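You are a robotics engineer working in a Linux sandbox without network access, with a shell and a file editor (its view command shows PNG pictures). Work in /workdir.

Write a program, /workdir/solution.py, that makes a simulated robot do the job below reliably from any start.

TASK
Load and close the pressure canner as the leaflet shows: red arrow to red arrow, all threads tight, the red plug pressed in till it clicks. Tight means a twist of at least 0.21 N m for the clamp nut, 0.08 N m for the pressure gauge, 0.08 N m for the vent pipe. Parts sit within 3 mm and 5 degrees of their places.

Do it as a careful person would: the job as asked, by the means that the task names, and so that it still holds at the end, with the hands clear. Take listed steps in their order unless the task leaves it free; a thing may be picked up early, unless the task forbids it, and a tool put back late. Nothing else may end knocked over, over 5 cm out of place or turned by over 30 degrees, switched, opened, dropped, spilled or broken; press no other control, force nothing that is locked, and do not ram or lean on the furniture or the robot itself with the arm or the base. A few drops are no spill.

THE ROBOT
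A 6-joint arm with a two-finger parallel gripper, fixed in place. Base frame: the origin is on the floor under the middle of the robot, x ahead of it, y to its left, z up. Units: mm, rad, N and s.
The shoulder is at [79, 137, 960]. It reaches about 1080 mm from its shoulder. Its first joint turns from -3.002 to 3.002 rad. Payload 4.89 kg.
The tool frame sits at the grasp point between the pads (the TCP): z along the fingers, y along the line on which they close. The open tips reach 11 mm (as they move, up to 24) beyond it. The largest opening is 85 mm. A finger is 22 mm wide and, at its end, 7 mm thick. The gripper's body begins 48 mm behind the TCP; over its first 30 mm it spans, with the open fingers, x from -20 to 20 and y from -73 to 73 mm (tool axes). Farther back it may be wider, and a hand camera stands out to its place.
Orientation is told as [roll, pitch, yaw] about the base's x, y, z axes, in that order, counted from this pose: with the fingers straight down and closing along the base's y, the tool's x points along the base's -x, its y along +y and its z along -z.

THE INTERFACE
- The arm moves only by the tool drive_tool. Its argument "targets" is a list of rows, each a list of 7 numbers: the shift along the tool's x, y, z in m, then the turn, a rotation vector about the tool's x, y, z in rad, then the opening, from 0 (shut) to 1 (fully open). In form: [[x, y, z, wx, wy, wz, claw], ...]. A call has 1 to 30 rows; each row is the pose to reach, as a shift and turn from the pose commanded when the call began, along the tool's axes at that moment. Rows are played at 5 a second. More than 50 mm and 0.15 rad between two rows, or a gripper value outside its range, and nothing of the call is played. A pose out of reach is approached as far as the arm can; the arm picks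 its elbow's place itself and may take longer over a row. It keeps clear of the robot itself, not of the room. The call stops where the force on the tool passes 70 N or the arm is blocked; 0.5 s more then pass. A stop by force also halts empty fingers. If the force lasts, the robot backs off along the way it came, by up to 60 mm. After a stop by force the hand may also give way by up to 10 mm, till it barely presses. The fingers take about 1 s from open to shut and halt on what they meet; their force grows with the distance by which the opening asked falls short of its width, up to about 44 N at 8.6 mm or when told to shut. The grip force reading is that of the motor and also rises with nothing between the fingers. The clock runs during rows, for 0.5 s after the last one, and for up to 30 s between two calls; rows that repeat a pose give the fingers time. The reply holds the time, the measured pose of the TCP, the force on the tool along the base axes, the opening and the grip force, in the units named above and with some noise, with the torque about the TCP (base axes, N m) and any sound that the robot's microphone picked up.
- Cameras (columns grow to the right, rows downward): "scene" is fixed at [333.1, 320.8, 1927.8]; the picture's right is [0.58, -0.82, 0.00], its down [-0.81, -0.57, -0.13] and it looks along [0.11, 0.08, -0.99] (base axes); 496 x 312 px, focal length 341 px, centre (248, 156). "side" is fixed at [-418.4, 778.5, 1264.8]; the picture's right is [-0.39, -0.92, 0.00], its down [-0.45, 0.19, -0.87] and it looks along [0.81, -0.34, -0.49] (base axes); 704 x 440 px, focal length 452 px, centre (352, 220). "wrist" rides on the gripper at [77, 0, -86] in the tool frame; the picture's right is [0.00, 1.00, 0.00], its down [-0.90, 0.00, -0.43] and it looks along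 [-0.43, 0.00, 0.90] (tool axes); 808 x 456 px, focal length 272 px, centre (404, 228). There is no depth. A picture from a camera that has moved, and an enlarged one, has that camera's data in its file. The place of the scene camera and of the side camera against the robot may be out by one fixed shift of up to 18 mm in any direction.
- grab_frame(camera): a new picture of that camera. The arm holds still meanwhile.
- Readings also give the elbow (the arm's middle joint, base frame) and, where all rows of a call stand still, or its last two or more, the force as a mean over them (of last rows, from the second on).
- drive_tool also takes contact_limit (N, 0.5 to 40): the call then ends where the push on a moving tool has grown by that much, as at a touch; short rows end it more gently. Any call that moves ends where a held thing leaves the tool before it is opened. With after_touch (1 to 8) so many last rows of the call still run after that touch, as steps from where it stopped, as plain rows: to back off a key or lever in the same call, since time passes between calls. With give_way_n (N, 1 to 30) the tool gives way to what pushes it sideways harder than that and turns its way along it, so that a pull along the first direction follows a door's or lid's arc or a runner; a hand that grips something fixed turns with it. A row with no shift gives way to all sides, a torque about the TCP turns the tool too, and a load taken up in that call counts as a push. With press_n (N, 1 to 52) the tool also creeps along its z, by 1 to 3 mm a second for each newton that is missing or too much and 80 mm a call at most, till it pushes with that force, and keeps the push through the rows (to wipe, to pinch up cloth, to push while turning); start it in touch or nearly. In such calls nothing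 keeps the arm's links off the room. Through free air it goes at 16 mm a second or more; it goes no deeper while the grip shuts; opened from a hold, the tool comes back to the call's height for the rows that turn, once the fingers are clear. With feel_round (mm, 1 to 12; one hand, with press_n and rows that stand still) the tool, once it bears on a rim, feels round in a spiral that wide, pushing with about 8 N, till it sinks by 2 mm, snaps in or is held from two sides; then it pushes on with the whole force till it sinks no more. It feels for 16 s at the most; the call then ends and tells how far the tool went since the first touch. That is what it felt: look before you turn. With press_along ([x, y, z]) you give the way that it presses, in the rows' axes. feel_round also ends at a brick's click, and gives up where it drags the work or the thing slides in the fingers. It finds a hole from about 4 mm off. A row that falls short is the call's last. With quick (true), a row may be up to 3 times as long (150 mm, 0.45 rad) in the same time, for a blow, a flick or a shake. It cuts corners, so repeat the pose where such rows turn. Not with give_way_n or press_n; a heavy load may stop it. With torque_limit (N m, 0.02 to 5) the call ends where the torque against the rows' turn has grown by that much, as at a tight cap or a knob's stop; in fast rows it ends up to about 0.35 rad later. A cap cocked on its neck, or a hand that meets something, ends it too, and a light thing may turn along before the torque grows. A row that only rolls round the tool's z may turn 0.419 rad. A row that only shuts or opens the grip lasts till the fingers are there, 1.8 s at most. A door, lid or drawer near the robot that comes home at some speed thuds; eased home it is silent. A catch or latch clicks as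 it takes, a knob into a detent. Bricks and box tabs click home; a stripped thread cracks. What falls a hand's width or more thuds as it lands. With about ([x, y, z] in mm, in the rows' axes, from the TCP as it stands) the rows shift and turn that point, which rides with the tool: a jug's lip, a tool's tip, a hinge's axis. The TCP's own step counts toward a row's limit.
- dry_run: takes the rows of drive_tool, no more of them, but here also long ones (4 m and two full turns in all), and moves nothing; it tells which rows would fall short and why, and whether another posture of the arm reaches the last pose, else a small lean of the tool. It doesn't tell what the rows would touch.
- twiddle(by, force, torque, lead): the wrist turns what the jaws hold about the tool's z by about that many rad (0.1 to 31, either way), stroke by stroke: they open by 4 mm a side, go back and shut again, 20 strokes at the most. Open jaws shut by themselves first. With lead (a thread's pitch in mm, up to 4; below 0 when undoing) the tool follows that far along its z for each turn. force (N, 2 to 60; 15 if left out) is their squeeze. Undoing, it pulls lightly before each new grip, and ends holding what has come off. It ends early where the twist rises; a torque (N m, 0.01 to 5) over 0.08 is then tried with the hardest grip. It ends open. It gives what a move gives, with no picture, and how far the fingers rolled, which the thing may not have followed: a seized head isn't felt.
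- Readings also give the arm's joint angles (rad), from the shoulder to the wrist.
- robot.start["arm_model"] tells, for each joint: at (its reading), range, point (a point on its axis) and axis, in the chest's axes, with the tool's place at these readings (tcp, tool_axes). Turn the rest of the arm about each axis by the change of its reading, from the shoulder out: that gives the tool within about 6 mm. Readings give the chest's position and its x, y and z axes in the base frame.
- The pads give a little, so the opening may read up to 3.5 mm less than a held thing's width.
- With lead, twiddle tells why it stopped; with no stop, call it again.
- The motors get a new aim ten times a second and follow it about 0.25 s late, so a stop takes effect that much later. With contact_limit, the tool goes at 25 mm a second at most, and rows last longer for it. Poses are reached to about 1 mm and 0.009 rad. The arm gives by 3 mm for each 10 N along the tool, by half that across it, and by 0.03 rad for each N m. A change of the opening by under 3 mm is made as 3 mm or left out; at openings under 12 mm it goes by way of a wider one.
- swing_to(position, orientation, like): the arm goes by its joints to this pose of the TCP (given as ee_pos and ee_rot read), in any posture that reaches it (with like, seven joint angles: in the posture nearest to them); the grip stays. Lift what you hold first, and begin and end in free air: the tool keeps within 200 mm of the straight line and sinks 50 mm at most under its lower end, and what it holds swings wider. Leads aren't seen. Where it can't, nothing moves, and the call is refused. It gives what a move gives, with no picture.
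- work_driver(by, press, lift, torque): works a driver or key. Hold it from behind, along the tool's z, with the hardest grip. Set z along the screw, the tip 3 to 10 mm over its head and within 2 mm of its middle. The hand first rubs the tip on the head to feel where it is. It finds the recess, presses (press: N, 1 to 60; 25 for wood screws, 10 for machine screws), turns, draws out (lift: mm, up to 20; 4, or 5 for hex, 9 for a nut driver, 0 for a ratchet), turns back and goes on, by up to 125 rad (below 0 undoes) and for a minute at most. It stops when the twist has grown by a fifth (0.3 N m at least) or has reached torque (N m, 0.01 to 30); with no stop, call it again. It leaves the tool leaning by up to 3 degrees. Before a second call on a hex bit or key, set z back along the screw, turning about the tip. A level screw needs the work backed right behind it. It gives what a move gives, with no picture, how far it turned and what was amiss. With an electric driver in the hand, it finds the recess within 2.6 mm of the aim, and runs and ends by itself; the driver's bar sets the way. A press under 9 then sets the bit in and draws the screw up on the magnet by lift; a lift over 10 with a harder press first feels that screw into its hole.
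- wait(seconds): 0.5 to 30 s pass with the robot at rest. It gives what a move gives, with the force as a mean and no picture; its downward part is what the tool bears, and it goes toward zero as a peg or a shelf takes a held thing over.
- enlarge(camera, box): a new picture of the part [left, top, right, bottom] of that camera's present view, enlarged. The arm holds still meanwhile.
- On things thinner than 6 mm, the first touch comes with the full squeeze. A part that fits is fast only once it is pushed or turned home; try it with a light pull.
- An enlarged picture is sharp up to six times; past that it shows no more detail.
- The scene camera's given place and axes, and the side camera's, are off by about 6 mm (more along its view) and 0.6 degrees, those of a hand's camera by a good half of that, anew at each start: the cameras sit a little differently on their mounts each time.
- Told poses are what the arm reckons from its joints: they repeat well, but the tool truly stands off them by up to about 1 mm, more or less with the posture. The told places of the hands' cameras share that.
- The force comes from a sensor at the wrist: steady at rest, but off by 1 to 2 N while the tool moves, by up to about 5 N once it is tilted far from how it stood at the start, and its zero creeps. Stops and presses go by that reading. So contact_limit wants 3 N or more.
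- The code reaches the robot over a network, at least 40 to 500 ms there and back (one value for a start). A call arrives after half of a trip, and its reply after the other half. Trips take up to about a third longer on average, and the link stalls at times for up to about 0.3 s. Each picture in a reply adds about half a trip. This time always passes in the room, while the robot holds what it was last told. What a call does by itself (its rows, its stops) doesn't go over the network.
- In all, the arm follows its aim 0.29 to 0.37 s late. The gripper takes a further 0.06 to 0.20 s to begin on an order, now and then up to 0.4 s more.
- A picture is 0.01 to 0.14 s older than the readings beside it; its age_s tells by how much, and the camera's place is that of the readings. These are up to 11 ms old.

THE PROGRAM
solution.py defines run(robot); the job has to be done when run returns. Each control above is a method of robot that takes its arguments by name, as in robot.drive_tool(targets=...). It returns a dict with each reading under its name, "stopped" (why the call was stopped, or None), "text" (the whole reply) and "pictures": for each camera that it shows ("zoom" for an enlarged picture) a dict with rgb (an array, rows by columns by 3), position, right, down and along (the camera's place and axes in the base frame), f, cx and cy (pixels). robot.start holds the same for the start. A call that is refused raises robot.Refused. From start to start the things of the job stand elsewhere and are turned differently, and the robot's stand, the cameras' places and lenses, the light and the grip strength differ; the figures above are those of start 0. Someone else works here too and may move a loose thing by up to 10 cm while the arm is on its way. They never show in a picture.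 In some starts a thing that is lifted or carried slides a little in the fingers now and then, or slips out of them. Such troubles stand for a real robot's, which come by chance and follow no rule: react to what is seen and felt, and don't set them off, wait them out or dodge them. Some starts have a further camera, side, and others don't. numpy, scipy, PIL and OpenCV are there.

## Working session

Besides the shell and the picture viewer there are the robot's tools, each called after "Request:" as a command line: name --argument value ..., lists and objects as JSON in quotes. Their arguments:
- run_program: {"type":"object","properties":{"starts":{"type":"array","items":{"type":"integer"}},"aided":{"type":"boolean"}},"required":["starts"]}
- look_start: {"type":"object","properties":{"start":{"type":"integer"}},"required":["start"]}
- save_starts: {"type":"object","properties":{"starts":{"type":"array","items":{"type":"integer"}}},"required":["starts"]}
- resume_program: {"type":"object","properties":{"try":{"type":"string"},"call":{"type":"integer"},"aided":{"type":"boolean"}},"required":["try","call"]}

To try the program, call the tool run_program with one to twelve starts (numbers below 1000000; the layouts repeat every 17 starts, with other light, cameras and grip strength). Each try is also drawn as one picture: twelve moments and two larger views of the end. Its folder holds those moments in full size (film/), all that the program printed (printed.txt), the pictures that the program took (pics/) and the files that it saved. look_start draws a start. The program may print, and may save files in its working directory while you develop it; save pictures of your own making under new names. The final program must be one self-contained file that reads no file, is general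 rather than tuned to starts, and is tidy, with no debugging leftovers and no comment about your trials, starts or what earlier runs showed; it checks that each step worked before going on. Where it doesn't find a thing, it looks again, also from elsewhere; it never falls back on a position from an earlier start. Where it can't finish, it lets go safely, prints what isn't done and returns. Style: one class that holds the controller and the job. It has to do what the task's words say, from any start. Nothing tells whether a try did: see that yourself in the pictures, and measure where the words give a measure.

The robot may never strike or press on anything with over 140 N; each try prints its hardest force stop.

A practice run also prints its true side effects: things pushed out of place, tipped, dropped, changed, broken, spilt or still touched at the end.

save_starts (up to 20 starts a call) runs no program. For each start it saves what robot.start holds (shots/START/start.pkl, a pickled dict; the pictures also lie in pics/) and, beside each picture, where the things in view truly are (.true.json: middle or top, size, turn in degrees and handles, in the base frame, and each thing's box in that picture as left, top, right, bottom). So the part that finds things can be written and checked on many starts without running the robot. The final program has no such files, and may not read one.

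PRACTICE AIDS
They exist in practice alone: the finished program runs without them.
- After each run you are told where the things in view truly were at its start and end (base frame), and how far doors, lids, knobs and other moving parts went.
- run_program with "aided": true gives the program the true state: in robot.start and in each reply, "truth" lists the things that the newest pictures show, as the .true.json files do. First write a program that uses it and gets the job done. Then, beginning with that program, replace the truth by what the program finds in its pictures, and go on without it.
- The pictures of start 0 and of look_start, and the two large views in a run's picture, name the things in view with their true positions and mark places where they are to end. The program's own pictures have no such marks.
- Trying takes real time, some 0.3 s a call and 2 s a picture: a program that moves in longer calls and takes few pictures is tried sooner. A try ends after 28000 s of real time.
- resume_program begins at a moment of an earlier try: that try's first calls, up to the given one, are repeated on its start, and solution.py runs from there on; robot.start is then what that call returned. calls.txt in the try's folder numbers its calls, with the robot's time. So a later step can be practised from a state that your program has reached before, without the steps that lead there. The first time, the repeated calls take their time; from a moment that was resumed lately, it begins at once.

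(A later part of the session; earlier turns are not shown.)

```bash
cd /workdir && cat src/0_head* src/a_geometry* src/b_shapes* src/c_parts*
```

```text
"""Loads and closes a pressure canner with one arm, guided by the wrist camera and the force sensor.

Every part has a small model of its edges and colours. The models are fitted to pictures to find the parts, to see
how they sit in the fingers and to check them in their places. Lengths are in mm, angles in rad. A frame is a 4 x 4
pose. A step that goes wrong raises RuntimeError and is tried again from a fresh look.
"""
import cv2
import numpy as np
from scipy.spatial import ConvexHull
from scipy.spatial.transform import Rotation

UP = np.array([0.0, 0.0, 1.0])
TOOL_DOWN = np.diag([-1.0, 1.0, -1.0])


# ---------------------------------------------------------------- geometry

def unit(v):
    v = np.asarray(v, float)
    return v / np.maximum(np.linalg.norm(v, axis=-1, keepdims=True), 1e-9)


def dot(a, b):
    return np.sum(a * b, axis=-1)


def wrap(angle, period=2 * np.pi):
    return (angle + period / 2) % period - period / 2


def polar(radius, angle, z=0.0):
    return np.stack(np.broadcast_arrays(radius * np.cos(angle), radius * np.sin(angle), z), -1)


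def turn(vector):
    return Rotation.from_rotvec(vector).as_matrix()


def turn_of(axes):
    return Rotation.from_matrix(axes).as_rotvec()


def turn_between(a, b):
    """The shortest turn that takes the direction a to b."""
    normal = np.cross(a, b)
    return turn(unit(normal) * np.arctan2(np.linalg.norm(normal), a @ b))


def pose(position=(0, 0, 0), axes=np.eye(3)):
    frame = np.eye(4)
    frame[:3, :3], frame[:3, 3] = axes, position
    return frame


def inverse(frame):
    return np.linalg.inv(frame)


def apply(frame, points):
    return np.asarray(points, float) @ frame[:3, :3].T + frame[:3, 3]


def shifted(frame, shift):
    return pose(frame[:3, 3] + shift, frame[:3, :3])


def spun(frame, angle):
    return frame @ pose(axes=turn(angle * UP))


def tilt_of(frame):
    return np.arccos(np.clip(frame[2, 2], -1, 1))


def yaw_of(frame):
    return np.arctan2(frame[1, 0], frame[0, 0])


def gap(a, b):
    """The level distance between two frames."""
    return np.linalg.norm(a[:2, 3] - b[:2, 3])


def ramp(x, low, high):
    return np.clip((x - low) / (high - low), 0, 1)


# ---------------------------------------------------------------- shapes of the parts
# A shape is a set of tables in the part's own frame (origin under its middle, z up):
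#   edges   point, tangent, the normals of the two faces that meet there, radius of rounding
#   skin    point, normal, colour class
#   blocks  upright cylinders (x, y, bottom, top, radius) that hide things and stand in the way

TABLE, LIGHT, CREAM, DARK, RED, BRASS, GOLD, WOOD, STEEL = range(9)


def table(*columns):
    """Columns side by side; single values and single vectors are repeated in every row."""
    columns = [np.atleast_2d(np.asarray(c, float)) for c in columns]
    rows = max(len(c) for c in columns)
    return np.hstack([np.broadcast_to(c, (rows, c.shape[1])) for c in columns])


def angles(count):
    return (np.arange(count) + 0.5) * 2 * np.pi / count


def circle(radius, z, at=(0, 0, 0), where=None):
    """A circle drawn on an upward face."""
    a = angles(int(np.clip(radius * 2, 12, 96))) if where is None else where
    return {"edges": table(polar(radius, a, z) + at, polar(1, a + np.pi / 2), UP, UP, 0)}


def lines(*corners, normals=(UP, UP), count=5):
    """Straight edges from corner to corner."""
    corners, along = np.array(corners, float), (np.arange(count)[:, None] + 0.5) / count
    return {"edges": np.vstack([table(a + along * (b - a), unit(b - a), *normals, 0)
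                                for a, b in zip(corners, corners[1:])])}


def paint(colour, radius, z, at=(0, 0, 0), count=12, normal=UP):
    """A ring of points of one colour on a level face."""
    return {"skin": table(polar(radius, angles(count), z) + at, normal, colour)}


def drum(radius, bottom, top, colour=None, at=(0, 0, 0), rounding=(0, 0), lobes=0.0):
    """An upright cylinder with rounded ends, or with ten lobes of the given height."""
    a = angles(60 if lobes else int(np.clip(radius * 2, 12, 96)))
    reach = radius + lobes * np.cos(10 * a)
    tangent = unit(polar(reach, a + np.pi / 2) - polar(10 * lobes * np.sin(10 * a), a))
    out = np.cross(tangent, UP)
    edges = [table(polar(reach - r, a, z - side * r) + at, tangent, out, side * UP, r)
             for z, side, r in ((bottom, -1, rounding[0]), (top, 1, rounding[1]))]
    levels = np.linspace(bottom + rounding[0], top - rounding[1], 7)[1:-1]
    if not lobes:
        edges += [table(polar(0, 0, levels) + at, UP, polar(1, q), polar(1, q + np.pi / 2), radius) for q in angles(4)]
    shape = {"edges": np.vstack(edges), **block(radius - lobes, bottom + rounding[0], top - rounding[1], at)}
    if colour is not None:
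        a = angles(12)
        shape["skin"] = np.vstack([table(polar(radius, a, z) + at, polar(1, a), colour) for z in levels[[0, -1]]])
    return shape


def prism(corners, bottom, top, colour):
    """An upright prism over a polygon whose corners run anticlockwise."""
    corners = np.array(corners, float)
    sides = np.roll(corners, -1, 0) - corners
    outs = unit(np.cross(sides, UP))
    pieces = []
    for k, (a, side, out) in enumerate(zip(corners, sides, outs)):
        count = int(np.clip(np.linalg.norm(side) / 8, 4, 16))
        pieces += [lines(a + z * UP, a + side + z * UP, normals=(out, face), count=count)
                   for z, face in ((bottom, -UP), (top, UP))]
        pieces.append(lines(a + bottom * UP, a + top * UP, normals=(out, outs[k - 1])))
        pieces += [{"skin": table(a + side * s + UP * (bottom + h * (top - bottom)), out, colour)}
                   for s in (0.3, 0.7) for h in (0.25, 0.75)]
    return join(*pieces)


def hexagon(flats, bottom, top):
    return join(prism(polar(flats / np.sqrt(3), angles(6)), bottom, top, BRASS), block(flats / 2, bottom, top))


def block(radius, bottom, top, at=(0, 0, 0)):
    return {"blocks": table(at[0], at[1], bottom, top, radius)}


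def arrow(tip, base, half, z):
    corners = np.array([[0, tip, z], [-half, base, z], [half, base, z]])
    inner = 0.5 * corners + 0.5 * corners.mean(0)
    return join(lines(*corners, corners[0]), {"skin": table(np.tile(inner, (3, 1)), UP, RED)})


def join(*pieces):
    return {key: np.vstack([np.empty((0, width))] + [p[key] for p in pieces if key in p])
            for key, width in (("edges", 13), ("skin", 7), ("blocks", 5))}



def carried(shape, frame):
    """The edges and blocks of an upright shape, as seen from the outside of its frame."""
    edges, blocks = shape["edges"].copy(), shape["blocks"].copy()
    edges[:, :12] = (edges[:, :12].reshape(-1, 3) @ frame[:3, :3].T).reshape(-1, 12)
    edges[:, :3] += frame[:3, 3]
    blocks[:, :3] = apply(frame, blocks[:, :3])
    blocks[:, 3] += blocks[:, 2] - shape["blocks"][:, 2]
    return {"edges": edges, "blocks": blocks}

STUDS = polar(119.0, angles(4))
RINGS = polar(51.9, angles(4))
BOSSES = dict(zip(("gauge", "pipe", "plug"), polar(64.0, np.radians([90, -30, 210]))))
POT_RIM, POT_FLOOR, STUD_TOP, LID_SEAT = 104.8, 6.2, 131.0, 97.8
RACK_PLATE, LUG_TOP, BOSS_TOP, STEM, HOLDER_TOP = 5.0, 17.5, 33.6, 8.0, 20.0


def pot_shape():
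    rim = angles(96)
    rim = rim[(abs(wrap(rim - np.pi / 4, np.pi / 2)) > 0.14) & (abs(wrap(rim + np.pi / 2)) > 0.19)]
    tab = [(-15.8, -108, 103.3), (-15.8, -128.7, 103.3), (15.8, -128.7, 103.3), (15.8, -108, 103.3)]
    handles = [(side * x, y, 0) for side in (-1, 1) for x, y in ((112, -28), (126, -20), (126, 0), (126, 20), (112, 28))]
    return join(circle(106, POT_RIM, where=rim), circle(95.1, POT_RIM), lines(*tab), arrow(-109.4, -128.7, 12, 103.3),
                paint(LIGHT, 100.5, POT_RIM, count=24), block(105, 0, POT_FLOOR), block(18, 95, 103, (0, -116, 0)),
                *[block(5.5, 0, POT_RIM - 0.5, at) for at in polar(100.5, angles(80))],
                *[join(drum(3.3, POT_RIM, STUD_TOP, at=at), block(14, 88, 103, at)) for at in STUDS],
                *[block(13, 62, 84, at) for at in handles])


def lid_shape():
    lugs = [join(drum(14.6, 7.8, LUG_TOP, at=at), circle(6.2, LUG_TOP, at), paint(LIGHT, 10.5, LUG_TOP, at, 4))
            for at in STUDS]
    bosses = [join(drum(12, 24, BOSS_TOP, at=at), circle(6, BOSS_TOP, at)) for at in BOSSES.values()]
    return join(drum(104.6, 6.2, 17.6), *lugs, *bosses, drum(19.5, 33, 53, rounding=(2.6, 2.6)),
                arrow(-80.5, -62.8, 10.9, 24), paint(LIGHT, 92, 21), paint(DARK, 10, 53), block(75, 17, 23))


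def rack_shape():
    square = angles(4) + np.pi / 4
    spots = np.vstack([at + polar(14, square) for at in RINGS] + [polar(59.9, square), polar(75.9, square)])
    return join(circle(89, RACK_PLATE), drum(10.7, 68, 88, rounding=(2.3, 2.3)), block(88, 0, RACK_PLATE),
                *[circle(3.8, RACK_PLATE, at) for at in spots], *[circle(31.4, 19, at, angles(24)) for at in RINGS],
                {"skin": table(spots + RACK_PLATE * UP, UP, DARK)}, paint(DARK, 4, 88, count=6),
                *[paint(LIGHT, 14, RACK_PLATE, at, 4) for at in RINGS], paint(LIGHT, 85, RACK_PLATE))


def holder_shape():
    spots = [(x, y, 20) for x in (-14, 14) for y in np.linspace(-88, 88, 9)]
    blocks = [block(11.5, 0, 20, (x, y)) for x in (-11.5, 11.5) for y in np.linspace(-85, 85, 19)]
    return join(prism([(22.5, -95, 0), (22.5, 95, 0), (-22.5, 95, 0), (-22.5, -95, 0)], 0, 20, STEEL),
                {"skin": table(spots * 2, UP, WOOD)}, *[circle(5.3, 20, (0, y, 0)) for y in (-65, 0, 65)], *blocks)


# keys:   a colour that gives the part away, a point amid that colour, and the least and greatest radius of the patch
# period: the turn about its axis after which the part looks the same (0: round)
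# rests:  the tilts (degrees) at which it can lie
# grip:   the height and width of the place where the fingers take it, and the lowest height their tips may reach
PARTS = {
    "pot": dict(shape=pot_shape(), keys=[(RED, (0, -122, 103.3), 2.5, 9)], period=360, rests=[0], count=1),
    "lid": dict(shape=lid_shape(), keys=[(RED, (0, -69, 24), 2.5, 9)], period=360, rests=[0], count=1,
                grip=(43, 39, 33)),
    "rack": dict(shape=rack_shape(), keys=[(DARK, (0, 0, 80), 7, 17)], period=90, rests=[0], count=1,
                 grip=(78, 21.5, 65)),
    "jar": dict(shape=join(circle(19.2, 70), drum(24.4, 56.2, 70, GOLD, rounding=(0, 1.8)),
                           drum(26.6, 0, 53.3, rounding=(3, 4)), paint(CREAM, 12, 70), paint(GOLD, 21.5, 70),
                           {"skin": drum(26.6, -2, 60, RED)["skin"]}),
                keys=[(CREAM, (0, 0, 70), 10, 27), (RED, (0, 0, 28), 7, 30)], period=0, rests=[0, 90], count=4,
                grip=(63, 49, 54)),
    "holder": dict(shape=holder_shape(), keys=[(WOOD, (0, 0, 15), 14, 32)], period=180, rests=[0], count=1),
    "gauge": dict(shape=join(drum(22.1, 21.8, 42, STEEL, rounding=(1, 2.7)), circle(19.9, 42), hexagon(18.2, STEM, 21.8),
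                             drum(4.6, 0, STEM), paint(LIGHT, 8, 42), paint(LIGHT, 15, 42)),
                  keys=[(LIGHT, (0, 0, 42), 6, 25), (BRASS, (0, 0, 13), 3.5, 13)], period=60, rests=[0, 53, 180], count=1,
                  grip=(32, 44.5, 20)),
    "pipe": dict(shape=join(drum(4.5, 0, STEM, BRASS), hexagon(20.6, STEM, 21.8),
                            drum(3.9, 21.8, 44, BRASS, rounding=(0, 2)), paint(BRASS, 7, 21.8, count=6)),
                 keys=[(BRASS, (0, 0, 15), 6, 15)], period=60, rests=[90, 65, 0], count=1, grip=(15, 23, 4.5)),
    "nut": dict(shape=join(drum(14.8, 5, 17, DARK, lobes=0.6), circle(5, 17), drum(11, 0, 5), paint(DARK, 10, 17),
                           paint(DARK, 8, 0, normal=-UP)),
                keys=[(DARK, (0, 0, 12), 7, 20)], period=36, rests=[0, 180, 90], count=4, grip=(11, 30.5, 3.5)),
    "weight": dict(shape=join(drum(15.7, 18.5, 26, DARK, rounding=(0, 1.5)), drum(15.5, 0, 18.5, STEEL),
                              paint(DARK, 5, 26), paint(DARK, 12, 26)),
                   keys=[(DARK, (0, 0, 24), 3, 20)], period=0, rests=[0, 90, 180], count=1, grip=(15, 31.5, 6)),
    "plug": dict(shape=join(drum(10.4, STEM, 21, RED, rounding=(1.4, 2.4)), drum(4.5, 0, STEM, RED), paint(RED, 5, 21),
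                            paint(RED, 7.5, STEM, normal=-UP)),
                 keys=[(RED, (0, 0, 15), 5.5, 14)], period=0, rests=[0, 55, 90, 180], count=1, grip=(14.5, 21, 10)),
}


# The steps of the leaflet in their order; the nuts are taken crosswise.
# base:   the part that carries it
# places: where its origin belongs in the base's frame
# turns:  its turns there, if they matter
# hover:  a height over its place at which it is clear of the base
# rest:   the height over its place to which it goes by itself
# twist:  the torque (N m) to which a thread is tightened, with a margin over what counts as tight
# tips:   the height on the part to which the fingertips reach while they turn it
FITTED = {name: boss + (BOSS_TOP - STEM) * UP for name, boss in BOSSES.items()}
SEATS = {
    "rack": dict(base="pot", places=[POT_FLOOR * UP], turns=np.arange(4) * np.pi / 2, hover=140, rest=0),
    "jar": dict(base="rack", places=RINGS + RACK_PLATE * UP, hover=135, rest=0),
    "lid": dict(base="pot", places=[LID_SEAT * UP], turns=[0], hover=45, rest=0),
    "nut": dict(base="pot", places=STUDS[[0, 2, 1, 3]] + (LID_SEAT + LUG_TOP) * UP, hover=27, rest=7, twist=0.33, tips=7.5),
    "pipe": dict(base="lid", places=[FITTED["pipe"]], hover=20, rest=4, twist=0.14, tips=10.5),
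    "gauge": dict(base="lid", places=[FITTED["gauge"]], hover=20, rest=4, twist=0.14, tips=22),
    "plug": dict(base="lid", places=[FITTED["plug"]], hover=20, rest=1.5),
    "weight": dict(base="lid", places=[FITTED["pipe"] + 21.8 * UP], hover=34, rest=0),
}
BASES = ("pot", "rack", "lid")
PITCH = 1.25


# ---------------------------------------------------------------- the hand

FULL_OPENING = 85.0
HAND_BALLS = np.array([[77, 0, -92, 22], [45, 0, -105, 22], [0, 0, -105, 42], [0, 0, -150, 45], [0, 0, -200, 45]])


def tip_reach(opening):
    """How far the fingertips stand beyond the TCP; the fingers swing on links."""
    return 11 + np.sqrt(57.5 ** 2 - (opening / 2 - 5.5) ** 2) - 44


def finger_pieces(opening):
    """The convex pieces of both fingers, each as a cloud of points in the tool frame."""
    face = np.array([opening / 2, tip_reach(opening)])
    profiles = [(11, face + [(0, 0), (7.2, 0), (0, -38), (7.2, -38)]),
                (8, face + [(7, -3), (16, -3), (7, -42), (15, -42)]),
                (19.5, [face + (1, -42), face + (13, -42), (7, -80), (21, -80)]),
                (14, [face + (13, -42), face + (32, -48), (21, -80), (69, -85)]),
                (37, [(0, -66), (36, -66), (0, -85), (38, -85)])]
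    x, across, back = (g.reshape(-1, 1) for g in np.meshgrid(np.linspace(-1, 1, 5), [0, 0.5, 1], np.linspace(0, 1, 5)))
    weights = np.hstack([(1 - across) * (1 - back), across * (1 - back), (1 - across) * back, across * back])
    return [np.hstack([x * half, weights @ np.array(corners)]) * (1, side, 1)
            for half, corners in profiles for side in (-1, 1)]
```

```bash
cd /workdir && cat src/d_vision* src/e_detect*
```

```text
# ---------------------------------------------------------------- pictures
# A view is a picture with its camera: "rgb", "frame" (x right, y down, z along the line of sight),
# "f", "centre", and "free", which is false where the hand or its load hides the scene.

def project(view, points):
    """Pixels and depths of points."""
    local = (points - view["frame"][:3, 3]) @ view["frame"][:3, :3]
    depth = np.maximum(local[..., 2], 1.0)
    return view["centre"] + view["f"] * local[..., :2] / depth[..., None], depth


def on_level(view, pixels, z):
    """Where the rays through the pixels meet the level z."""
    slope = (np.asarray(pixels, float) - view["centre"]) / view["f"]
    rays = np.concatenate([slope, np.ones_like(slope[..., :1])], -1) @ view["frame"][:3, :3].T
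    eye = view["frame"][:3, 3]
    return eye + rays * (z - eye[2]) / np.minimum(rays[..., 2:], -0.05)


def free_pixels(view, clouds):
    """The mask of a view's pixels that none of these convex clouds of points hides."""
    hidden = np.zeros(view["rgb"].shape[:2], np.uint8)
    for cloud in clouds:
        cv2.fillConvexPoly(hidden, cv2.convexHull(np.int32(np.clip(project(view, cloud)[0], -3e4, 3e4))), 1)
    return np.float32(cv2.dilate(hidden, np.ones((5, 5))) == 0)


def sample(image, pixels):
    """The image's values at an array of pixels (rows by columns by 2); zero outside the image."""
    return cv2.remap(image, pixels.astype(np.float32), None, cv2.INTER_LINEAR)


def in_sight(view, points):
    return sample(view["free"], project(view, points)[0][None])[0] > 0.99


def unhidden(blocks, points, eye):
    """Which points have no block between them and the eye."""
    ray = (eye - points)[:, None]
    start = points[:, None, :2] - blocks[:, :2]
    rise = np.where(abs(ray[..., 2]) < 1e-6, 1e-6, ray[..., 2])
    ends = np.stack([blocks[:, 2] + 0.3 - points[:, 2:], blocks[:, 3] - 0.3 - points[:, 2:]]) / rise
    first, last = np.clip(ends.min(0), 0, 1), np.clip(ends.max(0), 0, 1)
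    nearest = np.clip(-dot(start, ray[..., :2]) / (dot(ray[..., :2], ray[..., :2]) + 1e-9), first, last)
    miss = np.linalg.norm(start + nearest[..., None] * ray[..., :2], axis=-1)
    return ~np.any((last > first) & (miss < blocks[:, 4] - 0.4), axis=1)


def outline(shape, frame, view):
    """The points and tangents of a shape's edges that show in a view."""
    eye = apply(inverse(frame), view["frame"][:3, 3])
    core, tangent, one, other, radius = np.split(shape["edges"], [3, 6, 9, 12], axis=1)
    sharp, points = radius[:, 0] == 0, core
    for _ in range(3):
        sight = unit(eye - points)
        a, b = dot(one, sight), dot(other, sight)
        points = core + radius * unit(abs(b)[:, None] * one + abs(a)[:, None] * other)
    shown = np.where(sharp, np.maximum(a, b) > 0.08, a * b < 0) & in_sight(view, apply(frame, points))
    shown[shown] = unhidden(shape["blocks"], points[shown], eye)
    return apply(frame, points[shown]), tangent[shown] @ frame[:3, :3].T


def find_edges(view, points, tangents, reach):
    """Looks across each expected edge for the picture's edge, at most reach mm away.

    Gives how far off it lies (mm), how clear it is (0 to 1) and the direction in space in which that counts."""
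    pixels, depth = project(view, points)
    along = unit(project(view, points + 0.1 * tangents)[0] - pixels)
    across = along[:, ::-1] * [1, -1]
    scale = view["f"] / depth
    step = max(0.6, reach * np.median(scale) / 9)
    offsets = np.arange(-11, 12)
    blur = round(0.6 * step, 1)
    if blur not in view["blurred"]:
        view["blurred"][blur] = cv2.GaussianBlur(view["rgb"].astype(np.float32) + 8, (0, 0), blur)
    grid = pixels[:, None] + step * offsets[:, None] * across[:, None]
    profile = sum(sample(view["blurred"][blur], grid + k * (step + 0.6) * along[:, None]) for k in (-1, 0, 1)) / 3
    change, slope = (np.linalg.norm(p[:, 2:] - p[:, :-2], axis=-1) for p in (profile ** 0.5, profile ** 1.5))
    change *= sample(view["free"], grid[:, 2:]) * sample(view["free"], grid[:, :-2]) > 0.99
    left, middle, right = change[:, :-2], change[:, 1:-1], change[:, 2:]
    clear = middle / (middle + 1.0) * (middle >= left) * (middle > right) * (left * right > 0)
    best = np.argmax(clear * np.exp(-0.5 * (offsets[2:-2] / 7) ** 2), axis=1)
    left, middle, right, clear = (x[np.arange(len(best)), best] for x in (slope, slope[:, 1:], slope[:, 2:], clear))
    offset = offsets[2:-2][best] + np.clip(0.5 * (right - left) / np.maximum(2 * middle - left - right, 1e-6), -1, 1)
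    lean = dot(across, pixels - view["centre"]) / view["f"]
    direction = np.column_stack([across, -lean]) @ view["frame"][:3, :3].T
    return offset * step / scale, ramp(clear, 0.15, 0.6), direction


def fit(shape, frame, views, doubt, reaches=(5, 3, 2, 1.2, 0.8), axes=np.eye(3), mount_doubt=1e-6):
    """Moves a shape till its edges lie on those of the views.

    doubt: how far the given frame may be out, along and about the axes (mm, rad). With mount_doubt the views'
    cameras are corrected too, all by one shift and turn. Gives the frame, the share of the edges that were
    found in place, and the cameras' correction."""
    middle = shape["edges"][:, :3].mean(0)
    stiffness = 1 / np.concatenate([doubt, np.broadcast_to(mount_doubt, 6)]) ** 2
    total, mount, support = np.zeros(12), np.eye(4), 0.0
    for reach in reaches:
        rows, misses, weights, grains = [], [], [], []
        centre = apply(frame, middle)
        for view in views:
            view = dict(view, frame=view["frame"] @ mount)
            points, tangents = outline(shape, frame, view)
            if len(points) < 8:
                continue
            miss, weight, way = find_edges(view, points, tangents, reach)
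            eye, camera = view["frame"][:3, 3], view["frame"][:3, :3]
            rows.append(np.hstack([way @ axes, np.cross(points - centre, way) @ axes,
                                   -way @ camera, -np.cross(points - eye, way) @ camera]))
            misses.append(miss)
            weights.append(weight)
            grains.append(project(view, points)[1] / view["f"])
        if not rows:
            return frame, 0.0, mount
        rows, misses, weights, grains = (np.concatenate(x) for x in (rows, misses, weights, grains))
        noise = np.maximum(0.3 * reach, 0.6 * grains)
        change = np.zeros(12)
        for _ in range(5):
            trust = weights / (1 + ((misses - rows @ change) / noise) ** 2) ** 2 / (1.5 * noise) ** 2
            change = np.linalg.solve(rows.T @ (trust[:, None] * rows) + np.diag(stiffness),
                                     rows.T @ (trust * misses) - stiffness * total)
        total += change
        rotation = turn(axes @ change[3:6])
        frame = pose(centre + axes @ change[:3] - rotation @ centre, rotation) @ frame
        mount = mount @ pose(change[6:9], turn(change[9:]))
        support = np.mean(weights * (abs(misses - rows @ change) < 0.3 + grains))
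    return frame, support, mount



def fit_turns(shape, period, frame, *details, **options):
    """The best fit() from several first turns, since lobes, corners and studs are found only from close by."""
    spins = (0, -0.06, 0.06) if period > 60 else np.radians(np.arange(3 if period else 1) * period / 3)
    return max((fit(shape, spun(frame, spin), *details, **options) for spin in spins), key=lambda result: result[1])

def colour_classes(rgb, table_colour):
    """For each pixel, how well it fits each colour class. The table's blue serves as the white balance."""
    image = cv2.GaussianBlur(rgb.astype(np.float32), (0, 0), 0.7) * np.float32([0.6, 0.72, 0.795] / table_colour)
    red, green, blue = cv2.split(image)
    bright = (red + green + blue) / 3
    warm, ruddy = (red - blue) / (red + blue + 0.03), (red - green) / (red + green + 0.03)
    plain = ramp(warm, 0.14, 0.07)
    grey = plain * ramp(warm, -0.11, -0.06)
    yellow = ramp(ruddy - 0.55 * warm, 0.02, -0.04)
    return np.stack([ramp(warm, -0.05, -0.1) * ramp(bright, 0.2, 0.35),
                     grey * ramp(bright, 0.48, 0.64),
                     ramp(warm, -0.07, -0.02) * ramp(warm, 0.21, 0.15) * ramp(bright, 0.48, 0.64),
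                     np.maximum(grey * ramp(bright, 0.7, 0.55), plain * ramp(bright, 0.35, 0.25)),
                     ramp(ruddy, 0.08, 0.18) * (1 - yellow),
                     yellow * ramp(warm, 0.21, 0.34),
                     yellow * ramp(warm, 0.07, 0.15),
                     ramp(warm, 0.08, 0.14) * ramp(warm, 0.38, 0.3) * ramp(ruddy, 0.14, 0.1) * ramp(bright, 0.4, 0.6),
                     ramp(warm, 0.3, 0.15)], dtype=np.float16)


def table_colour_of(rgb, otherwise):
    """The median colour of the blue table top, if the picture shows enough of it."""
    pixels = rgb.reshape(-1, 3)[::7].astype(float)
    red, green, blue = (pixels / otherwise).T
    bluish = pixels[(blue > 0.88 * red) & (blue > 0.92 * green) & (pixels[:, 2] > 60)]
    return np.median(bluish, axis=0) if len(bluish) > 0.08 * len(pixels) else otherwise


def table_region(classes):
    """The part of a picture that the table top spans, with whatever stands on it."""
    blue = cv2.morphologyEx(np.uint8(classes[TABLE] > 0.7), cv2.MORPH_OPEN, np.ones((9, 9)))
    _, labels, stats, _ = cv2.connectedComponentsWithStats(blue)
    areas = stats[:, cv2.CC_STAT_AREA] * (np.arange(len(stats)) > 0)
    points = cv2.findNonZero(np.uint8(areas > max(0.05 * areas.max(), 1))[labels])
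    region = np.zeros_like(blue)
    if points is not None:
        cv2.fillConvexPoly(region, cv2.convexHull(points), 1)
    return region


def patches(view, colour, level, least, most):
    """Pixels amid patches of a colour whose inscribed radius (mm, at that level) lies between least and most."""
    mask = cv2.morphologyEx(np.uint8(view["classes"][colour] * view["free"] > 0.5), cv2.MORPH_CLOSE, np.ones((3, 3)))
    count, labels, stats, _ = cv2.connectedComponentsWithStats(1 - mask)
    grain = (view["frame"][2, 3] - level) / view["f"]
    mask |= np.uint8(stats[:, cv2.CC_STAT_AREA] * grain ** 2 < 200)[labels]
    depth = cv2.distanceTransform(mask, cv2.DIST_L2, 5)
    rows, columns = np.nonzero((depth >= cv2.dilate(depth, np.ones((5, 5))) - 0.3) & (depth > 1.5) & (view["region"] > 0))
    pixels = np.column_stack([columns, rows])
    points = on_level(view, pixels, level)
    radii = depth[rows, columns] * project(view, points)[1] / view["f"]
    kept = []
    for k in np.argsort(-radii):
        if least < radii[k] < most and all(np.linalg.norm(points[k] - points[j]) > max(9, least) for j in kept):
            kept.append(k)
    return pixels[kept]


def hull_points(shape):
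    """Points that span a shape."""
    if "hull" not in shape:
        rims = [polar(radius, angles(12), z) + (x, y, 0) for x, y, *levels, radius in shape["blocks"] for z in levels]
        points = np.vstack([shape["edges"][:, :3], *rims])
        shape["hull"] = points[ConvexHull(points).vertices]
    return shape["hull"]


def span(kind, frame):
    return apply(frame, hull_points(PARTS[kind]["shape"]))


def middle_of(kind, frame):
    return apply(frame, hull_points(PARTS[kind]["shape"])[:, 2].max() / 2 * UP)


def colour_match(kind, frame, view, slack):
    """How well a part's colours, and the bare table round it, match the view; with the best frame within slack."""
    shape = PARTS[kind]["shape"]
    eye = apply(inverse(frame), view["frame"][:3, 3])
    points, normals, colours = np.split(shape["skin"], [3, 6], axis=1)
    facing = dot(unit(eye - points), normals)
    shown = (facing > 0.15) & unhidden(shape["blocks"][:12], points, eye)
    points = apply(frame, points[shown])
    if len(points) < 6:
        return 0.0, frame
    pixels, depth = project(view, points)
    grain = depth.mean() / view["f"]
    rim, ways = project(view, span(kind, frame))[0], polar(1, angles(16))[:, :2]
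    around = rim[np.argmax(rim @ ways.T, axis=0)] + ways * (3.5 / grain + 1)
    steps = np.arange(-slack, slack + 1, 2)
    shifts = np.stack(np.meshgrid(steps, steps), -1).reshape(-1, 2) / grain

    def look_up(places):
        places = np.rint(shifts[:, None] + places).astype(int)
        height, width = view["free"].shape
        row, column = np.clip(places[..., 1], 0, height - 1), np.clip(places[..., 0], 0, width - 1)
        return row, column, view["free"][row, column] * (row == places[..., 1]) * (column == places[..., 0])

    row, column, free = look_up(pixels)
    colours = colours[shown, 0].astype(int)
    weight = facing[shown] * np.where(colours == STEEL, 0.2, 1.0)
    inside = (view["classes"][colours, row, column] * free + 0.4 * (1 - free)) @ weight / weight.sum()
    row, column, free = look_up(around)
    bare = np.maximum(view["classes"][TABLE, row, column], 0.8 * view["classes"][WOOD, row, column] * (kind in BOSSES))
    outside = np.mean(bare * free + 0.6 * (1 - free), axis=1)
    score = inside ** 2 * (0.3 + 0.7 * outside) - 1e-3 * np.linalg.norm(shifts, axis=1) * grain
    best = np.argmax(score)
    ends = on_level(view, [pixels.mean(0), pixels.mean(0) + shifts[best]], points[:, 2].mean())
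    return score[best], shifted(frame, ends[1] - ends[0])


def resting_frames(kind, tilt):
    """The ways in which a part can lie at the origin with that tilt (degrees)."""
    part = PARTS[kind]
    if tilt not in part:
        headings = angles(16) if tilt % 180 else np.radians(np.arange(0, part["period"] * (part["period"] > 60) + 1, 6))
        frames = [pose(axes=turn(heading * UP) @ turn([0, np.radians(tilt), 0])) for heading in headings]
        part[tilt] = [shifted(frame, -span(kind, frame)[:, 2].min() * UP) for frame in frames]
    return part[tilt]


def guesses(kind, view, level, near=None):
    """Frames in which a part that rests on that level would explain a patch of its colour: (score, frame)."""
    part = PARTS[kind]
    for colour, key, least, most in part["keys"]:
        for pixel in patches(view, colour, level + key[2], least, most):
            if near is not None and np.linalg.norm((on_level(view, pixel, level + key[2]) - near)[:2]) > 130:
                continue
            for tilt, lift in [(tilt, 0) for tilt in part["rests"]] + [(0, HOLDER_TOP - STEM)] * (kind in BOSSES):
                frames = resting_frames(kind, tilt)
                spot = on_level(view, pixel, level + lift + apply(frames[0], key)[2])
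                frames = [shifted(frame, spot - apply(frame, key)) for frame in frames]
                if tilt % 180 and max(colour_match(kind, frame, view, 6)[0] for frame in frames[::4]) < 0.13:
                    continue
                matches = sorted((colour_match(kind, frame, view, 6) for frame in frames), key=lambda match: -match[0])
                yield from (match for match in matches[:4 if tilt % 180 else 1] if match[0] > 0.22)


def fit_part(kind, frame, views, level=4.0, height=1.0, reaches=(6, 4, 2.5, 1.5, 1)):
    """The frame and support of a part at rest; an upright one stays upright."""
    lean = 1e-4 if abs(frame[2, 2]) > 0.995 else 0.12
    doubt = [level, level, height, lean, lean, 0.2]
    return fit_turns(PARTS[kind]["shape"], PARTS[kind]["period"], frame, views, doubt, reaches)[:2]


def rate(kind, frame, views):
    """Fits a guess to the nearest views that show it. Gives its score and the fitted frame."""
    middle = middle_of(kind, frame)
    views = [view for view in views if in_sight(view, middle[None])[0]]
    views = sorted(views, key=lambda view: np.linalg.norm(view["frame"][:3, 3] - middle) / view["f"])[:3]
    if not views:
        return 0.0, frame
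    frame, support = fit_part(kind, frame, views, height=1.5)
    colours = sorted(colour_match(kind, frame, view, 0)[0] for view in views)
    usual = abs(np.degrees(tilt_of(frame)) - PARTS[kind]["rests"][0]) < 12
    return np.mean(colours[-2:]) * support * (1 if usual else 0.85), frame


def overlap(one, other):
    """Whether two things would fill the same room."""
    for a, b in ((one, other), (other, one)):
        middle = apply(inverse(a["frame"]), middle_of(b["kind"], b["frame"]))
        x, y, _, top, radius = PARTS[a["kind"]]["shape"]["blocks"].T
        lodged = a["kind"] == "holder" and b["kind"] in BOSSES
        if not lodged and np.any((np.hypot(middle[0] - x, middle[1] - y) < radius + 6) & (middle[2] > -12)
                                 & (middle[2] < top.max() + 12)):
            return True
    return False


def detect(views, kinds, level, near=None):
    """The things of these kinds that the views show on that level, the clearest first."""
    found = []
    for kind in kinds:
        tried = []
        ranked = sorted((guess for view in views for guess in guesses(kind, view, level, near)), key=lambda g: -g[0])
        for _, frame in ranked:
            fresh = all(np.linalg.norm((frame - old)[:3, 3]) > 6 or frame[:3, 2] @ old[:3, 2] < 0.9 for old in tried)
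            if fresh and sum(gap(frame, old) < 45 for old in tried) < 14 and len(tried) < 40:
                tried.append(frame)
                score, frame = rate(kind, frame, views)
                found.append({"kind": kind, "frame": frame, "score": score})
    kept = []
    for thing in sorted(found, key=lambda thing: -thing["score"]):
        if thing["score"] > 0.2 and not any(overlap(thing, other) for other in kept):
            kept.append(thing)
    return kept
```

```bash
cd /workdir && cat src/f_arm* src/g_eyes*
```

```text
BENCH_HEIGHT, BENCH_COLOUR = 735.0, np.array([120.0, 144.0, 159.0])   # nominal; both are measured at each start
ROLL_LIMIT = 2.9
STAND_OFF = 40.0


class CannerLoader:
    """The controller and the job.

    A thing is a dict with its kind, its frame and its state: loose, held, seated (put in its place) or fitted."""

    def __init__(self, robot):
        self.robot, self.reply = robot, robot.start
        self.aim, self.opening = self.tool(), FULL_OPENING
        model = robot.start["arm_model"]
        points, axes = np.array(model["point"]), np.array(model["axis"])
        self.hub = points[0] + robot.start["chest position"]
        self.arm_length = sum(np.linalg.norm(np.cross(points[b] - points[a], axes[1])) for a, b in ((1, 3), (3, 4)))
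        self.side_offset = (model["tcp"] - points[0]) @ axes[1]
        self.wrist_offset = abs((points[6] - points[5]) @ axes[5])
        self.hand_length = (model["tcp"] - points[5]) @ axes[6]
        self.table_z, self.table_colour = BENCH_HEIGHT, BENCH_COLOUR
        self.wide_view = self.view_of(robot.start["pictures"]["wrist"])
        self.camera = inverse(self.aim) @ self.wide_view["frame"]
        self.mount = np.eye(4)
        self.things, self.held, self.last_seen = [], None, None
        self.survey_points, self.bare_spots, self.walls = [], np.empty((0, 3)), np.empty((0, 4))

    # ------------------------------------------------------------ the arm

    def tool(self):
        return pose(self.reply["ee_pos"], Rotation.from_euler("xyz", self.reply["ee_rot"]).as_matrix() @ TOOL_DOWN)

    def wrist(self, position, along):
        """For a TCP and a tool axis: the tool's axes with the last joint at zero, the wrist's joints, the reach to spare."""
        centre = position - self.hand_length * along
        offset = centre - self.hub
        heading = np.arctan2(offset[1], offset[0]) - np.arcsin(min(1, self.side_offset / np.hypot(*offset[:2])))
        side = polar(1, heading + np.pi / 2)
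        inward = unit(np.cross(side, along))
        joints = centre + np.array([0 * side, self.wrist_offset * inward, self.wrist_offset * inward - self.side_offset * side])
        stretch = np.linalg.norm(joints[2] - self.hub)
        return np.column_stack([inward, np.cross(along, inward), along]), joints, min(self.arm_length - stretch, stretch - 220)

    def spare_reach(self, frame):
        return self.wrist(frame[:3, 3], frame[:3, 2])[2]

    def roll_of(self, frame):
        """The last joint's angle in that pose."""
        axes = self.wrist(frame[:3, 3], frame[:3, 2])[0]
        return np.arctan2(frame[:3, 0] @ axes[:, 1], frame[:3, 0] @ axes[:, 0])

    def rolled(self, position, along, roll):
        return spun(pose(position, self.wrist(position, along)[0]), roll)

    def between(self, start, end, shares):
        """Poses on the way from start to end. The last joint turns evenly and so never meets its stops."""
        rolls = self.roll_of(start), self.roll_of(end)
        blends = [start + share * (end - start) for share in shares]
        return [self.rolled(blend[:3, 3], unit(blend[:3, 2]), rolls[0] + share * (rolls[1] - rolls[0]))
                for blend, share in zip(blends, shares)]

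    def row(self, shift=(0, 0, 0), rotation=(0, 0, 0)):
        return [*np.divide(shift, 1000.0).tolist(), *map(float, rotation), float(self.opening / FULL_OPENING)]

    def play(self, rows, end, **options):
        """Plays rows that lead to the pose end. Gives the reason if they were cut short."""
        self.reply = self.robot.drive_tool(targets=rows, **options)
        stopped, lag = self.reply["stopped"], inverse(end) @ self.tool()
        astray = (np.linalg.norm(lag[:3, 3]) > 2 + 0.3 * np.linalg.norm(self.reply["ft_force"])
                  or np.linalg.norm(turn_of(lag[:3, :3])) > 0.015 + 0.04 * np.linalg.norm(self.reply["moment"]))
        self.aim = self.tool() if stopped or astray or "press_n" in options else end
        if self.held and self.reply["width"] < self.held["width"] - 6:
            thing, self.held = self.held, None
            self.lose(thing, (self.tool() @ thing["hold"])[:3, 3])
            raise RuntimeError(f"the {thing['kind']} slipped out of the fingers")
        return stopped

    def follow(self, path, **options):
        steps = [inverse(self.aim) @ frame for frame in path]
        return self.play([self.row(step[:3, 3], turn_of(step[:3, :3])) for step in steps], path[-1], **options)

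    def move(self, goal, tries=3):
        """Goes straight to a pose through free air, starting and ending softly."""
        probes = self.between(self.aim, goal, np.linspace(0, 1, 13))
        angle = 12 * max(np.linalg.norm(turn_of(a[:3, :3].T @ b[:3, :3])) for a, b in zip(probes, probes[1:]))
        pace = max(np.linalg.norm((goal - self.aim)[:3, 3]) / 45, angle / 0.135)
        legs = int(max(pace / 24, angle / 2.8)) + 1
        count = int(pace / legs) + 4
        speeds = np.minimum(np.minimum(np.arange(count), np.arange(count)[::-1]) + 1, 3)
        for end in self.between(self.aim, goal, np.arange(1, legs + 1) / legs):
            stopped = self.follow(self.between(self.aim, end, np.cumsum(speeds) / speeds.sum()))
            if stopped:
                raise RuntimeError(f"a move was stopped: {stopped}")
        if np.abs(self.aim - goal).max() > 0.012:
            if tries == 1:
                raise RuntimeError("the arm does not get where it is sent")
            self.move(goal, tries - 1)

    def feel_to(self, goal, limit, slow=8.0):
        """Goes straight to a pose, slowly over its last mm, and ends at a touch. Gives whether it touched."""
        length = max(np.linalg.norm((goal - self.aim)[:3, 3]), 0.1)
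        slow = min(slow, length)
        marks = np.concatenate([np.linspace(0, length - slow, int((length - slow) / 15) + 2)[1:],
                                np.linspace(length - slow, length, min(int(slow / 1.5), 16) + 2)[1:]])
        return bool(self.follow(self.between(self.aim, goal, marks / length), contact_limit=limit))

    def grip(self, opening):
        """Sets the fingers and gives the width they reach."""
        self.opening = float(np.clip(opening, 0, FULL_OPENING))
        self.play([self.row()] * 2, self.aim)
        return self.reply["width"]

    # ------------------------------------------------------------ keeping clear

    def obstacles(self, but=None):
        """Upright cylinders (x, y, top, radius) round all that stands in the way."""
        rows = [self.walls]
        for thing in self.things:
            shape, frame = PARTS[thing["kind"]]["shape"], thing["frame"]
            if thing is but or thing is self.held:
                continue
            if frame[2, 2] > 0.99:
                rows.append(carried(shape, frame)["blocks"][:, [0, 1, 3, 4]])
            else:
                radii = np.maximum(shape["edges"][:, 12:], 2)
                rows.append(np.hstack([apply(frame, shape["edges"][:, :3]) + radii * UP, radii]))
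        return np.vstack(rows)

    def distances(self, balls, obstacles):
        """How far each ball (x, y, z, radius) is from the nearest obstacle or the table."""
        low, high = balls[:, :2].min(0) - 170, balls[:, :2].max(0) + 170
        near = obstacles[np.all((obstacles[:, :2] > low) & (obstacles[:, :2] < high), axis=1)
                         & (obstacles[:, 2] > np.min(balls[:, 2] - balls[:, 3]) - 40)]
        beside = np.hypot(balls[:, :1] - near[:, 0], balls[:, 1:2] - near[:, 1]) - near[:, 3]
        above = balls[:, 2:3] - near[:, 2]
        apart = np.where((beside > 0) & (above > 0), np.hypot(beside, above), np.maximum(beside, above))
        return np.minimum(apart.min(axis=1, initial=1e3), balls[:, 2] - self.table_z) - balls[:, 3]

    def clearances(self, frame, opening, obstacles):
        """The room round the fingers' pieces, and round the hand's body, the camera and the wrist, in that pose."""
        pieces = np.array(finger_pieces(opening))
        balls = np.vstack([table(apply(frame, HAND_BALLS[:, :3]), HAND_BALLS[:, 3:]),
                           table(self.wrist(frame[:3, 3], frame[:3, 2])[1], 58)])
        fingers = self.distances(table(apply(frame, pieces.reshape(-1, 3)), 0), obstacles)
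        return fingers.reshape(len(pieces), -1).min(1), self.distances(balls, obstacles)

    def room(self, frame, obstacles):
        """The least room round the hand and its load."""
        rooms = list(self.clearances(frame, self.opening, obstacles))
        if self.held:
            rooms.append(self.distances(table(span(self.held["kind"], frame @ self.held["hold"]), 0), obstacles))
        return np.concatenate(rooms).min()

    def strain(self, frame, opening, obstacles):
        """How awkward a working pose is: about 0 for an easy one, infinite for an impossible one."""
        roll = abs(self.roll_of(frame))
        if roll > ROLL_LIMIT - 0.15 or self.spare_reach(frame) < 12 or frame[2, 2] > -0.55:
            return np.inf
        fingers, body = self.clearances(frame, opening, obstacles)
        if fingers.min() < 0.5 or body.min() < 3:
            return np.inf
        return np.sum(ramp(fingers, 10, 0) ** 2) + 3 * np.sum(ramp(body, 30, 0) ** 2) + 0.03 * roll

    def lifted(self, frame, height):
        """The pose raised to that height, and drawn in as far as the reach asks."""
        frame = shifted(frame, (height - frame[2, 3]) * UP)
        for _ in range(20):
            if self.spare_reach(frame) < 8 and np.linalg.norm(frame[:2, 3] - self.hub[:2]) > 700:
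                frame = shifted(frame, 4 * unit((self.hub - frame[:3, 3]) * (1, 1, 0)))
        return frame

    def travel(self, goal):
        """Goes up, across and down to a pose, as low as the things between allow."""
        obstacles = self.obstacles()
        for height in max(self.aim[2, 3], goal[2, 3]) + np.arange(0, 360, 15):
            start, end = self.lifted(self.aim, height), self.lifted(goal, height)
            count = int(max(gap(start, end) / 20, abs(self.roll_of(start) - self.roll_of(end)) / 0.2)) + 4
            if all(self.room(frame, obstacles) > 22 for frame in self.between(start, end, np.linspace(0, 1, count))):
                break
        for stop in (start, end, goal):
            if np.abs(stop - self.aim).max() > 0.01:
                self.move(stop)

    # ------------------------------------------------------------ looking

    def view_of(self, picture):
        axes = Rotation.from_matrix(np.column_stack([picture[key] for key in ("right", "down", "along")])).as_matrix()
        classes = colour_classes(picture["rgb"], table_colour_of(picture["rgb"], self.table_colour))
        return {"rgb": picture["rgb"], "frame": pose(picture["position"], axes), "f": picture["f"], "blurred": {},
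                "centre": np.array([picture["cx"], picture["cy"]]) - 0.5, "classes": classes,
                "region": table_region(classes)}

    def look(self, point=None, half=0.0):
        """A view from the wrist camera: all of it, or enlarged to half mm round a point."""
        if point is None:
            picture = self.robot.grab_frame(camera="wrist")["pictures"]["wrist"]
        else:
            pixel, depth = project(dict(self.wide_view, frame=self.tool() @ self.camera @ self.mount), point)
            whole = np.array(self.wide_view["rgb"].shape[1::-1])
            size = whole * np.clip(half * self.wide_view["f"] / depth / whole[1], 1 / 12, 1 / 2)
            pixel = np.clip(pixel, size, whole - size)
            box = np.rint([*(pixel - size), *(pixel + size)]).astype(int).tolist()
            picture = self.robot.enlarge(camera="wrist", box=box)["pictures"]["zoom"]
        view = self.view_of(picture)
        view["frame"] = view["frame"] @ self.mount
        view["free"] = free_pixels(view, [apply(self.tool(), piece) for piece in finger_pieces(self.reply["width"])])
        return view

    def past_load(self, view):
        """The view without what the held thing hides."""
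        if not self.held:
            return view
        return dict(view, free=view["free"] * free_pixels(view, [span(self.held["kind"], self.tool() @ self.held["hold"])]))

    def viewpoint(self, point, distance, roll=0.0, lean=0.0, slant=0.25):
        """A free pose from which the camera sees the point, its line of sight that far off the tool's axis."""
        outward, obstacles = unit((point - self.hub) * (1, 1, 0)), self.obstacles()
        for _ in range(60):
            along = outward * np.sin(lean) - UP * np.cos(lean)
            frame = pose(point)
            for _ in range(4):
                axes = self.rolled(frame[:3, 3], along, roll)[:3, :3]
                frame = pose(point - axes @ (self.camera[:3, 3] + distance * polar(-np.sin(slant), 0, np.cos(slant))), axes)
            if self.spare_reach(frame) < 25:
                lean += 0.05
            elif self.room(frame, obstacles) < 25:
                distance += 20
            else:
                return frame
        raise RuntimeError("no viewpoint is in reach")

    def look_round(self, point, distance, half=None, but=None):
        """Two views of a place, from different sides from which the least is in the way."""
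        x, y, top, radius = self.obstacles(but).T
        blocks = np.column_stack([x, y, 0 * top, top, radius])
        probes = point + polar(15, angles(8))
        options = []
        for roll in (-0.7, 0.7, -1.5, 1.5, -2.4, 2.4):
            frame = self.viewpoint(point, distance, roll, slant=0.3)
            seen = unhidden(blocks, probes, (frame @ self.camera)[:3, 3]).mean()
            options.append((0.1 * abs(roll) + 0.05 * abs(roll - self.roll_of(self.aim)) - seen, roll, frame))
        options.sort(key=lambda option: option[0])
        second = next(option for option in options if abs(wrap(option[1] - options[0][1])) > 1.3)
        views = []
        for _, _, frame in (options[0], second):
            self.travel(frame)
            views.append(self.past_load(self.look(point, half) if half else self.look()))
        return views

    def plan_survey(self):
        """Chooses points to look at, on two arcs across the table. The scene camera tells where the table is."""
        scene = self.view_of(self.robot.start["pictures"]["scene"])
        rows, columns = np.nonzero((scene["classes"][TABLE] > 0.7) & (scene["region"] > 0))
        if not len(rows):
            raise RuntimeError("the table is not to be seen")
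        foot = np.array([*self.hub[:2], self.table_z])
        x, y, _ = np.median(on_level(scene, np.column_stack([columns, rows]), self.table_z), axis=0) - foot
        heading = np.arctan2(y, x)
        self.travel(self.viewpoint(foot + polar(600, heading), 520, slant=0.2))
        view = self.look()
        for radius, order in ((560, 1), (850, -1)):
            arc = foot + polar(radius, heading + np.arange(-900, 901, 10) / radius)
            arc = arc[sample(np.float32(view["region"]), project(view, arc)[0][None])[0] > 0.5]
            if len(arc) > 30:
                stops = np.linspace(14, len(arc) - 15, (len(arc) - 30) // 45 + 2)
                self.survey_points += list(arc[stops.astype(int)][::order])

    def survey(self, roll=0.0):
        views = []
        for point in self.survey_points:
            self.travel(self.viewpoint(point, 450, roll, slant=0.2))
            views.append(self.past_load(self.look()))
        return views

    def calibrate(self, pot, views):
        """Looks at the pot from all round, and so measures its place, the table's height and how the camera sits."""
        rim = apply(pot["frame"], POT_RIM * UP)
        for distance, roll, lean in ((330, -2.6, 0), (230, -1.1, -0.1), (300, 0, 0.45), (230, 1.1, -0.1), (330, 2.6, 0.3)):
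            self.travel(self.viewpoint(rim, distance, roll, lean))
            views.append(self.look(rim, 145))
        frame, support, mount = fit_turns(PARTS["pot"]["shape"], 360, pot["frame"], views, [6, 6, 4, 1e-4, 1e-4, 0.1],
                                          (10, 8, 6, 4, 3, 2, 1.2, 0.8, 0.8), mount_doubt=[4] * 3 + [0.01] * 3)
        if support < 0.6:
            raise RuntimeError("the views of the pot do not agree")
        pot["frame"], self.mount, self.table_z = frame, mount, frame[2, 3]
        for view in views:
            view["frame"] = view["frame"] @ mount

    def map_surroundings(self, views):
        """Finds the bare table, and the height of whatever else stands there, such as the leaflet or a wall.

        A point is free air if some view shows the table behind it."""
        steps = np.arange(-1300, 1300, 15.0)
        cells = np.stack([*np.meshgrid(steps, steps), np.full((len(steps),) * 2, self.table_z)], -1)
        levels = np.arange(0, 300, 20.0)
        backdrops = [cv2.erode(np.float32(view["classes"][TABLE] > 0.6) * view["free"] * view["region"], np.ones((3, 3)))
                     for view in views]
        free = np.array([np.any([sample(backdrop, project(view, cells + level * UP)[0]) > 0.9
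                                 for view, backdrop in zip(views, backdrops)], axis=0) for level in levels])
        bare = free[0]
        self.bare_spots = cells[cv2.distanceTransform(np.uint8(bare), cv2.DIST_L2, 5) * 15 > 60]
        taken = np.zeros(bare.shape, np.uint8)
        for thing in self.things:
            corners = np.int32(np.rint((span(thing["kind"], thing["frame"])[:, :2] - steps[0]) / 15))
            cv2.fillConvexPoly(taken, cv2.convexHull(corners), 1)
        other = np.uint8(~bare & (cv2.dilate(taken, np.ones((3, 3))) == 0))
        behind = np.any([sample(np.float32(bare), (self.hub[:2] + share * (cells[..., :2] - self.hub[:2]) - steps[0]) / 15) > 0.5
                         for share in np.linspace(0.3, 1, 30)], axis=0)
        solid = (cv2.morphologyEx(other, cv2.MORPH_OPEN, np.ones((5, 5))) > 0) & behind
        solid &= cv2.dilate(np.uint8(bare), np.ones((17, 17))) > 0
        heights = np.where(free.any(0), levels[free.argmax(0)], levels[-1])
        self.walls = table((cells + heights[..., None] * UP)[solid], 8)

    def take_stock(self):
        """Finds the pot, calibrates the camera on it, and then finds everything else."""
        self.plan_survey()
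        for roll in (0.0, 1.0, -1.0):
            views = self.survey(roll)
            self.table_colour = np.median([table_colour_of(view["rgb"], self.table_colour) for view in views], axis=0)
            self.things = detect(views, ["pot"], self.table_z)[:1]
            self.map_surroundings(views)
            try:
                if self.things:
                    self.calibrate(self.things[0], views)
                    self.things[0]["state"] = "fitted"
                    self.register(views[:len(self.survey_points)], [kind for kind in PARTS if kind != "pot"])
                    return self.map_surroundings(views)
            except RuntimeError as trouble:
                print(f"Looking again: {trouble}.")
        raise RuntimeError("the pot is not to be found")

    def register(self, views, kinds, near=None):
        """Adds the things that the views show and that were not known. Gives them."""
        new = [dict(thing, state="loose") for thing in detect(views, kinds, self.table_z, near)
               if not any(overlap(thing, other) for other in self.things if other is not self.held)]
        self.things += new
        return new

    def lose(self, thing, where):
        self.things = [other for other in self.things if other is not thing]
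        self.last_seen = np.array([*where[:2], self.table_z])

    def loose(self, kind):
        return [thing for thing in self.things if thing["kind"] == kind and thing["state"] == "loose"]

    def search(self, kind):
        """Looks for one more loose part of that kind: first where one was lost, then all over the table."""
        if self.last_seen is not None:
            for thing in self.register(self.look_round(self.last_seen, 340), self.look_alikes(kind)):
                if thing["kind"] == kind:
                    self.last_seen = None
                    return thing
        for roll in (0.0, 1.2, -1.2):
            for thing in self.register(self.survey(roll), self.look_alikes(kind)):
                if thing["kind"] == kind:
                    self.last_seen = None
                    return thing
        self.last_seen = None
        raise RuntimeError(f"the {kind} is not to be found")

    @staticmethod
    def look_alikes(kind):
        return next((group for group in (["nut", "weight"], ["jar", "gauge"]) if kind in group), [kind])

    def examine(self, kind):
        """Gives a loose part of that kind, freshly measured from close by."""
        self.opening = FULL_OPENING
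        known = self.loose(kind)
        thing = self.search(kind) if self.last_seen is not None or not known else known[0]
        middle = middle_of(kind, thing["frame"])
        size = np.linalg.norm(span(kind, thing["frame"]) - middle, axis=1).max()
        views = self.look_round(middle, 230 + size / 2, size + 30, but=thing)
        self.lose(thing, middle)
        for thing in self.register(views, self.look_alikes(kind), middle):
            if thing["kind"] == kind and np.linalg.norm(middle_of(kind, thing["frame"]) - middle) < 30:
                self.last_seen = None
                return thing
        raise RuntimeError(f"the {kind} is no longer where it was seen")

    def fitted(self, kind):
        return next(thing for thing in self.things if thing["kind"] == kind and thing["state"] == "fitted")

    def borne(self, base=None):
        """The pot with all that it bears, or just one base (pot, rack or lid) with the small parts on it."""
        things = [thing for thing in self.things if thing["state"] in ("seated", "fitted")]
        return [thing for thing in things if base in (None, thing["kind"])
                or thing["kind"] not in BASES and SEATS[thing["kind"]]["base"] == base]

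    def shape_of(self, things, frame):
        """The edges of these things in the given frame, with the whole canner to hide them."""
        def shapes(group):
            return join(*[carried(PARTS[thing["kind"]]["shape"], inverse(frame) @ thing["frame"]) for thing in group])
        return {"edges": shapes(things)["edges"], "blocks": shapes(self.borne())["blocks"]}

    def refit(self, base, views, doubt, reaches=(3, 2, 1.2, 0.8), starts=()):
        """Refines the place of the whole canner, or of one base on it. Gives whether the views bear it out."""
        things, before = self.borne(base), self.fitted(base or "pot")["frame"]
        shape = self.shape_of(things, before)
        views, doubts = [self.past_load(view) for view in views], [doubt, doubt, min(doubt, 1), 1e-4, 1e-4, doubt / 100]
        frame, support, _ = max((fit(shape, start, views, doubts, reaches) for start in (before, *starts)),
                                key=lambda result: result[1])
        if support < 0.3:
            return False
        for thing in things:
            thing["frame"] = frame @ inverse(before) @ thing["frame"]
        return True

    def check_canner(self, views, doubt):
        """Makes sure that the canner stands where it stood. If it does not, finds it anew by the pot's red arrow."""
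        if not self.refit(None, views, doubt):
            views = self.look_round(apply(self.fitted("pot")["frame"], POT_RIM * UP), 400)
            starts = [spun(frame, spin) for view in views for _, frame in guesses("pot", view, self.table_z)
                      for spin in (0, -0.06, 0.06)]
            self.refit(None, views, 10, (10, 6, 4, 2.5, 1.5, 1), starts)
            raise RuntimeError("the canner was not where it had been")

    def measure_hold(self, view):
        """Sees how the held part sits in the fingers: it may have slid down between the pads, or swung."""
        thing, tool = self.held, self.tool()
        part, across = PARTS[thing["kind"]], unit(tool[:3, 1] * (1, 1, 0))
        axes = np.column_stack([np.cross(across, UP), across, UP])
        results = []
        for slide, play, handicap in ((0, 0.15, 0), (6, 0.15, 0.03), (0, 2, 0.12), (6, 2, 0.15)):
            frame, support, _ = fit_turns(part["shape"], part["period"] * (part["period"] <= 60),
                                          shifted(tool @ thing["hold"], -slide * UP), [view],
                                          [play, 0.3, 2, 0.01, 0.05, 0.06], (5, 3.5, 2.5, 1.5, 1, 0.7), axes=axes)
            results.append((support - handicap, frame))
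        support, frame = max(results, key=lambda result: result[0])
        if support > 0.3:
            thing["hold"] = inverse(tool) @ frame
```

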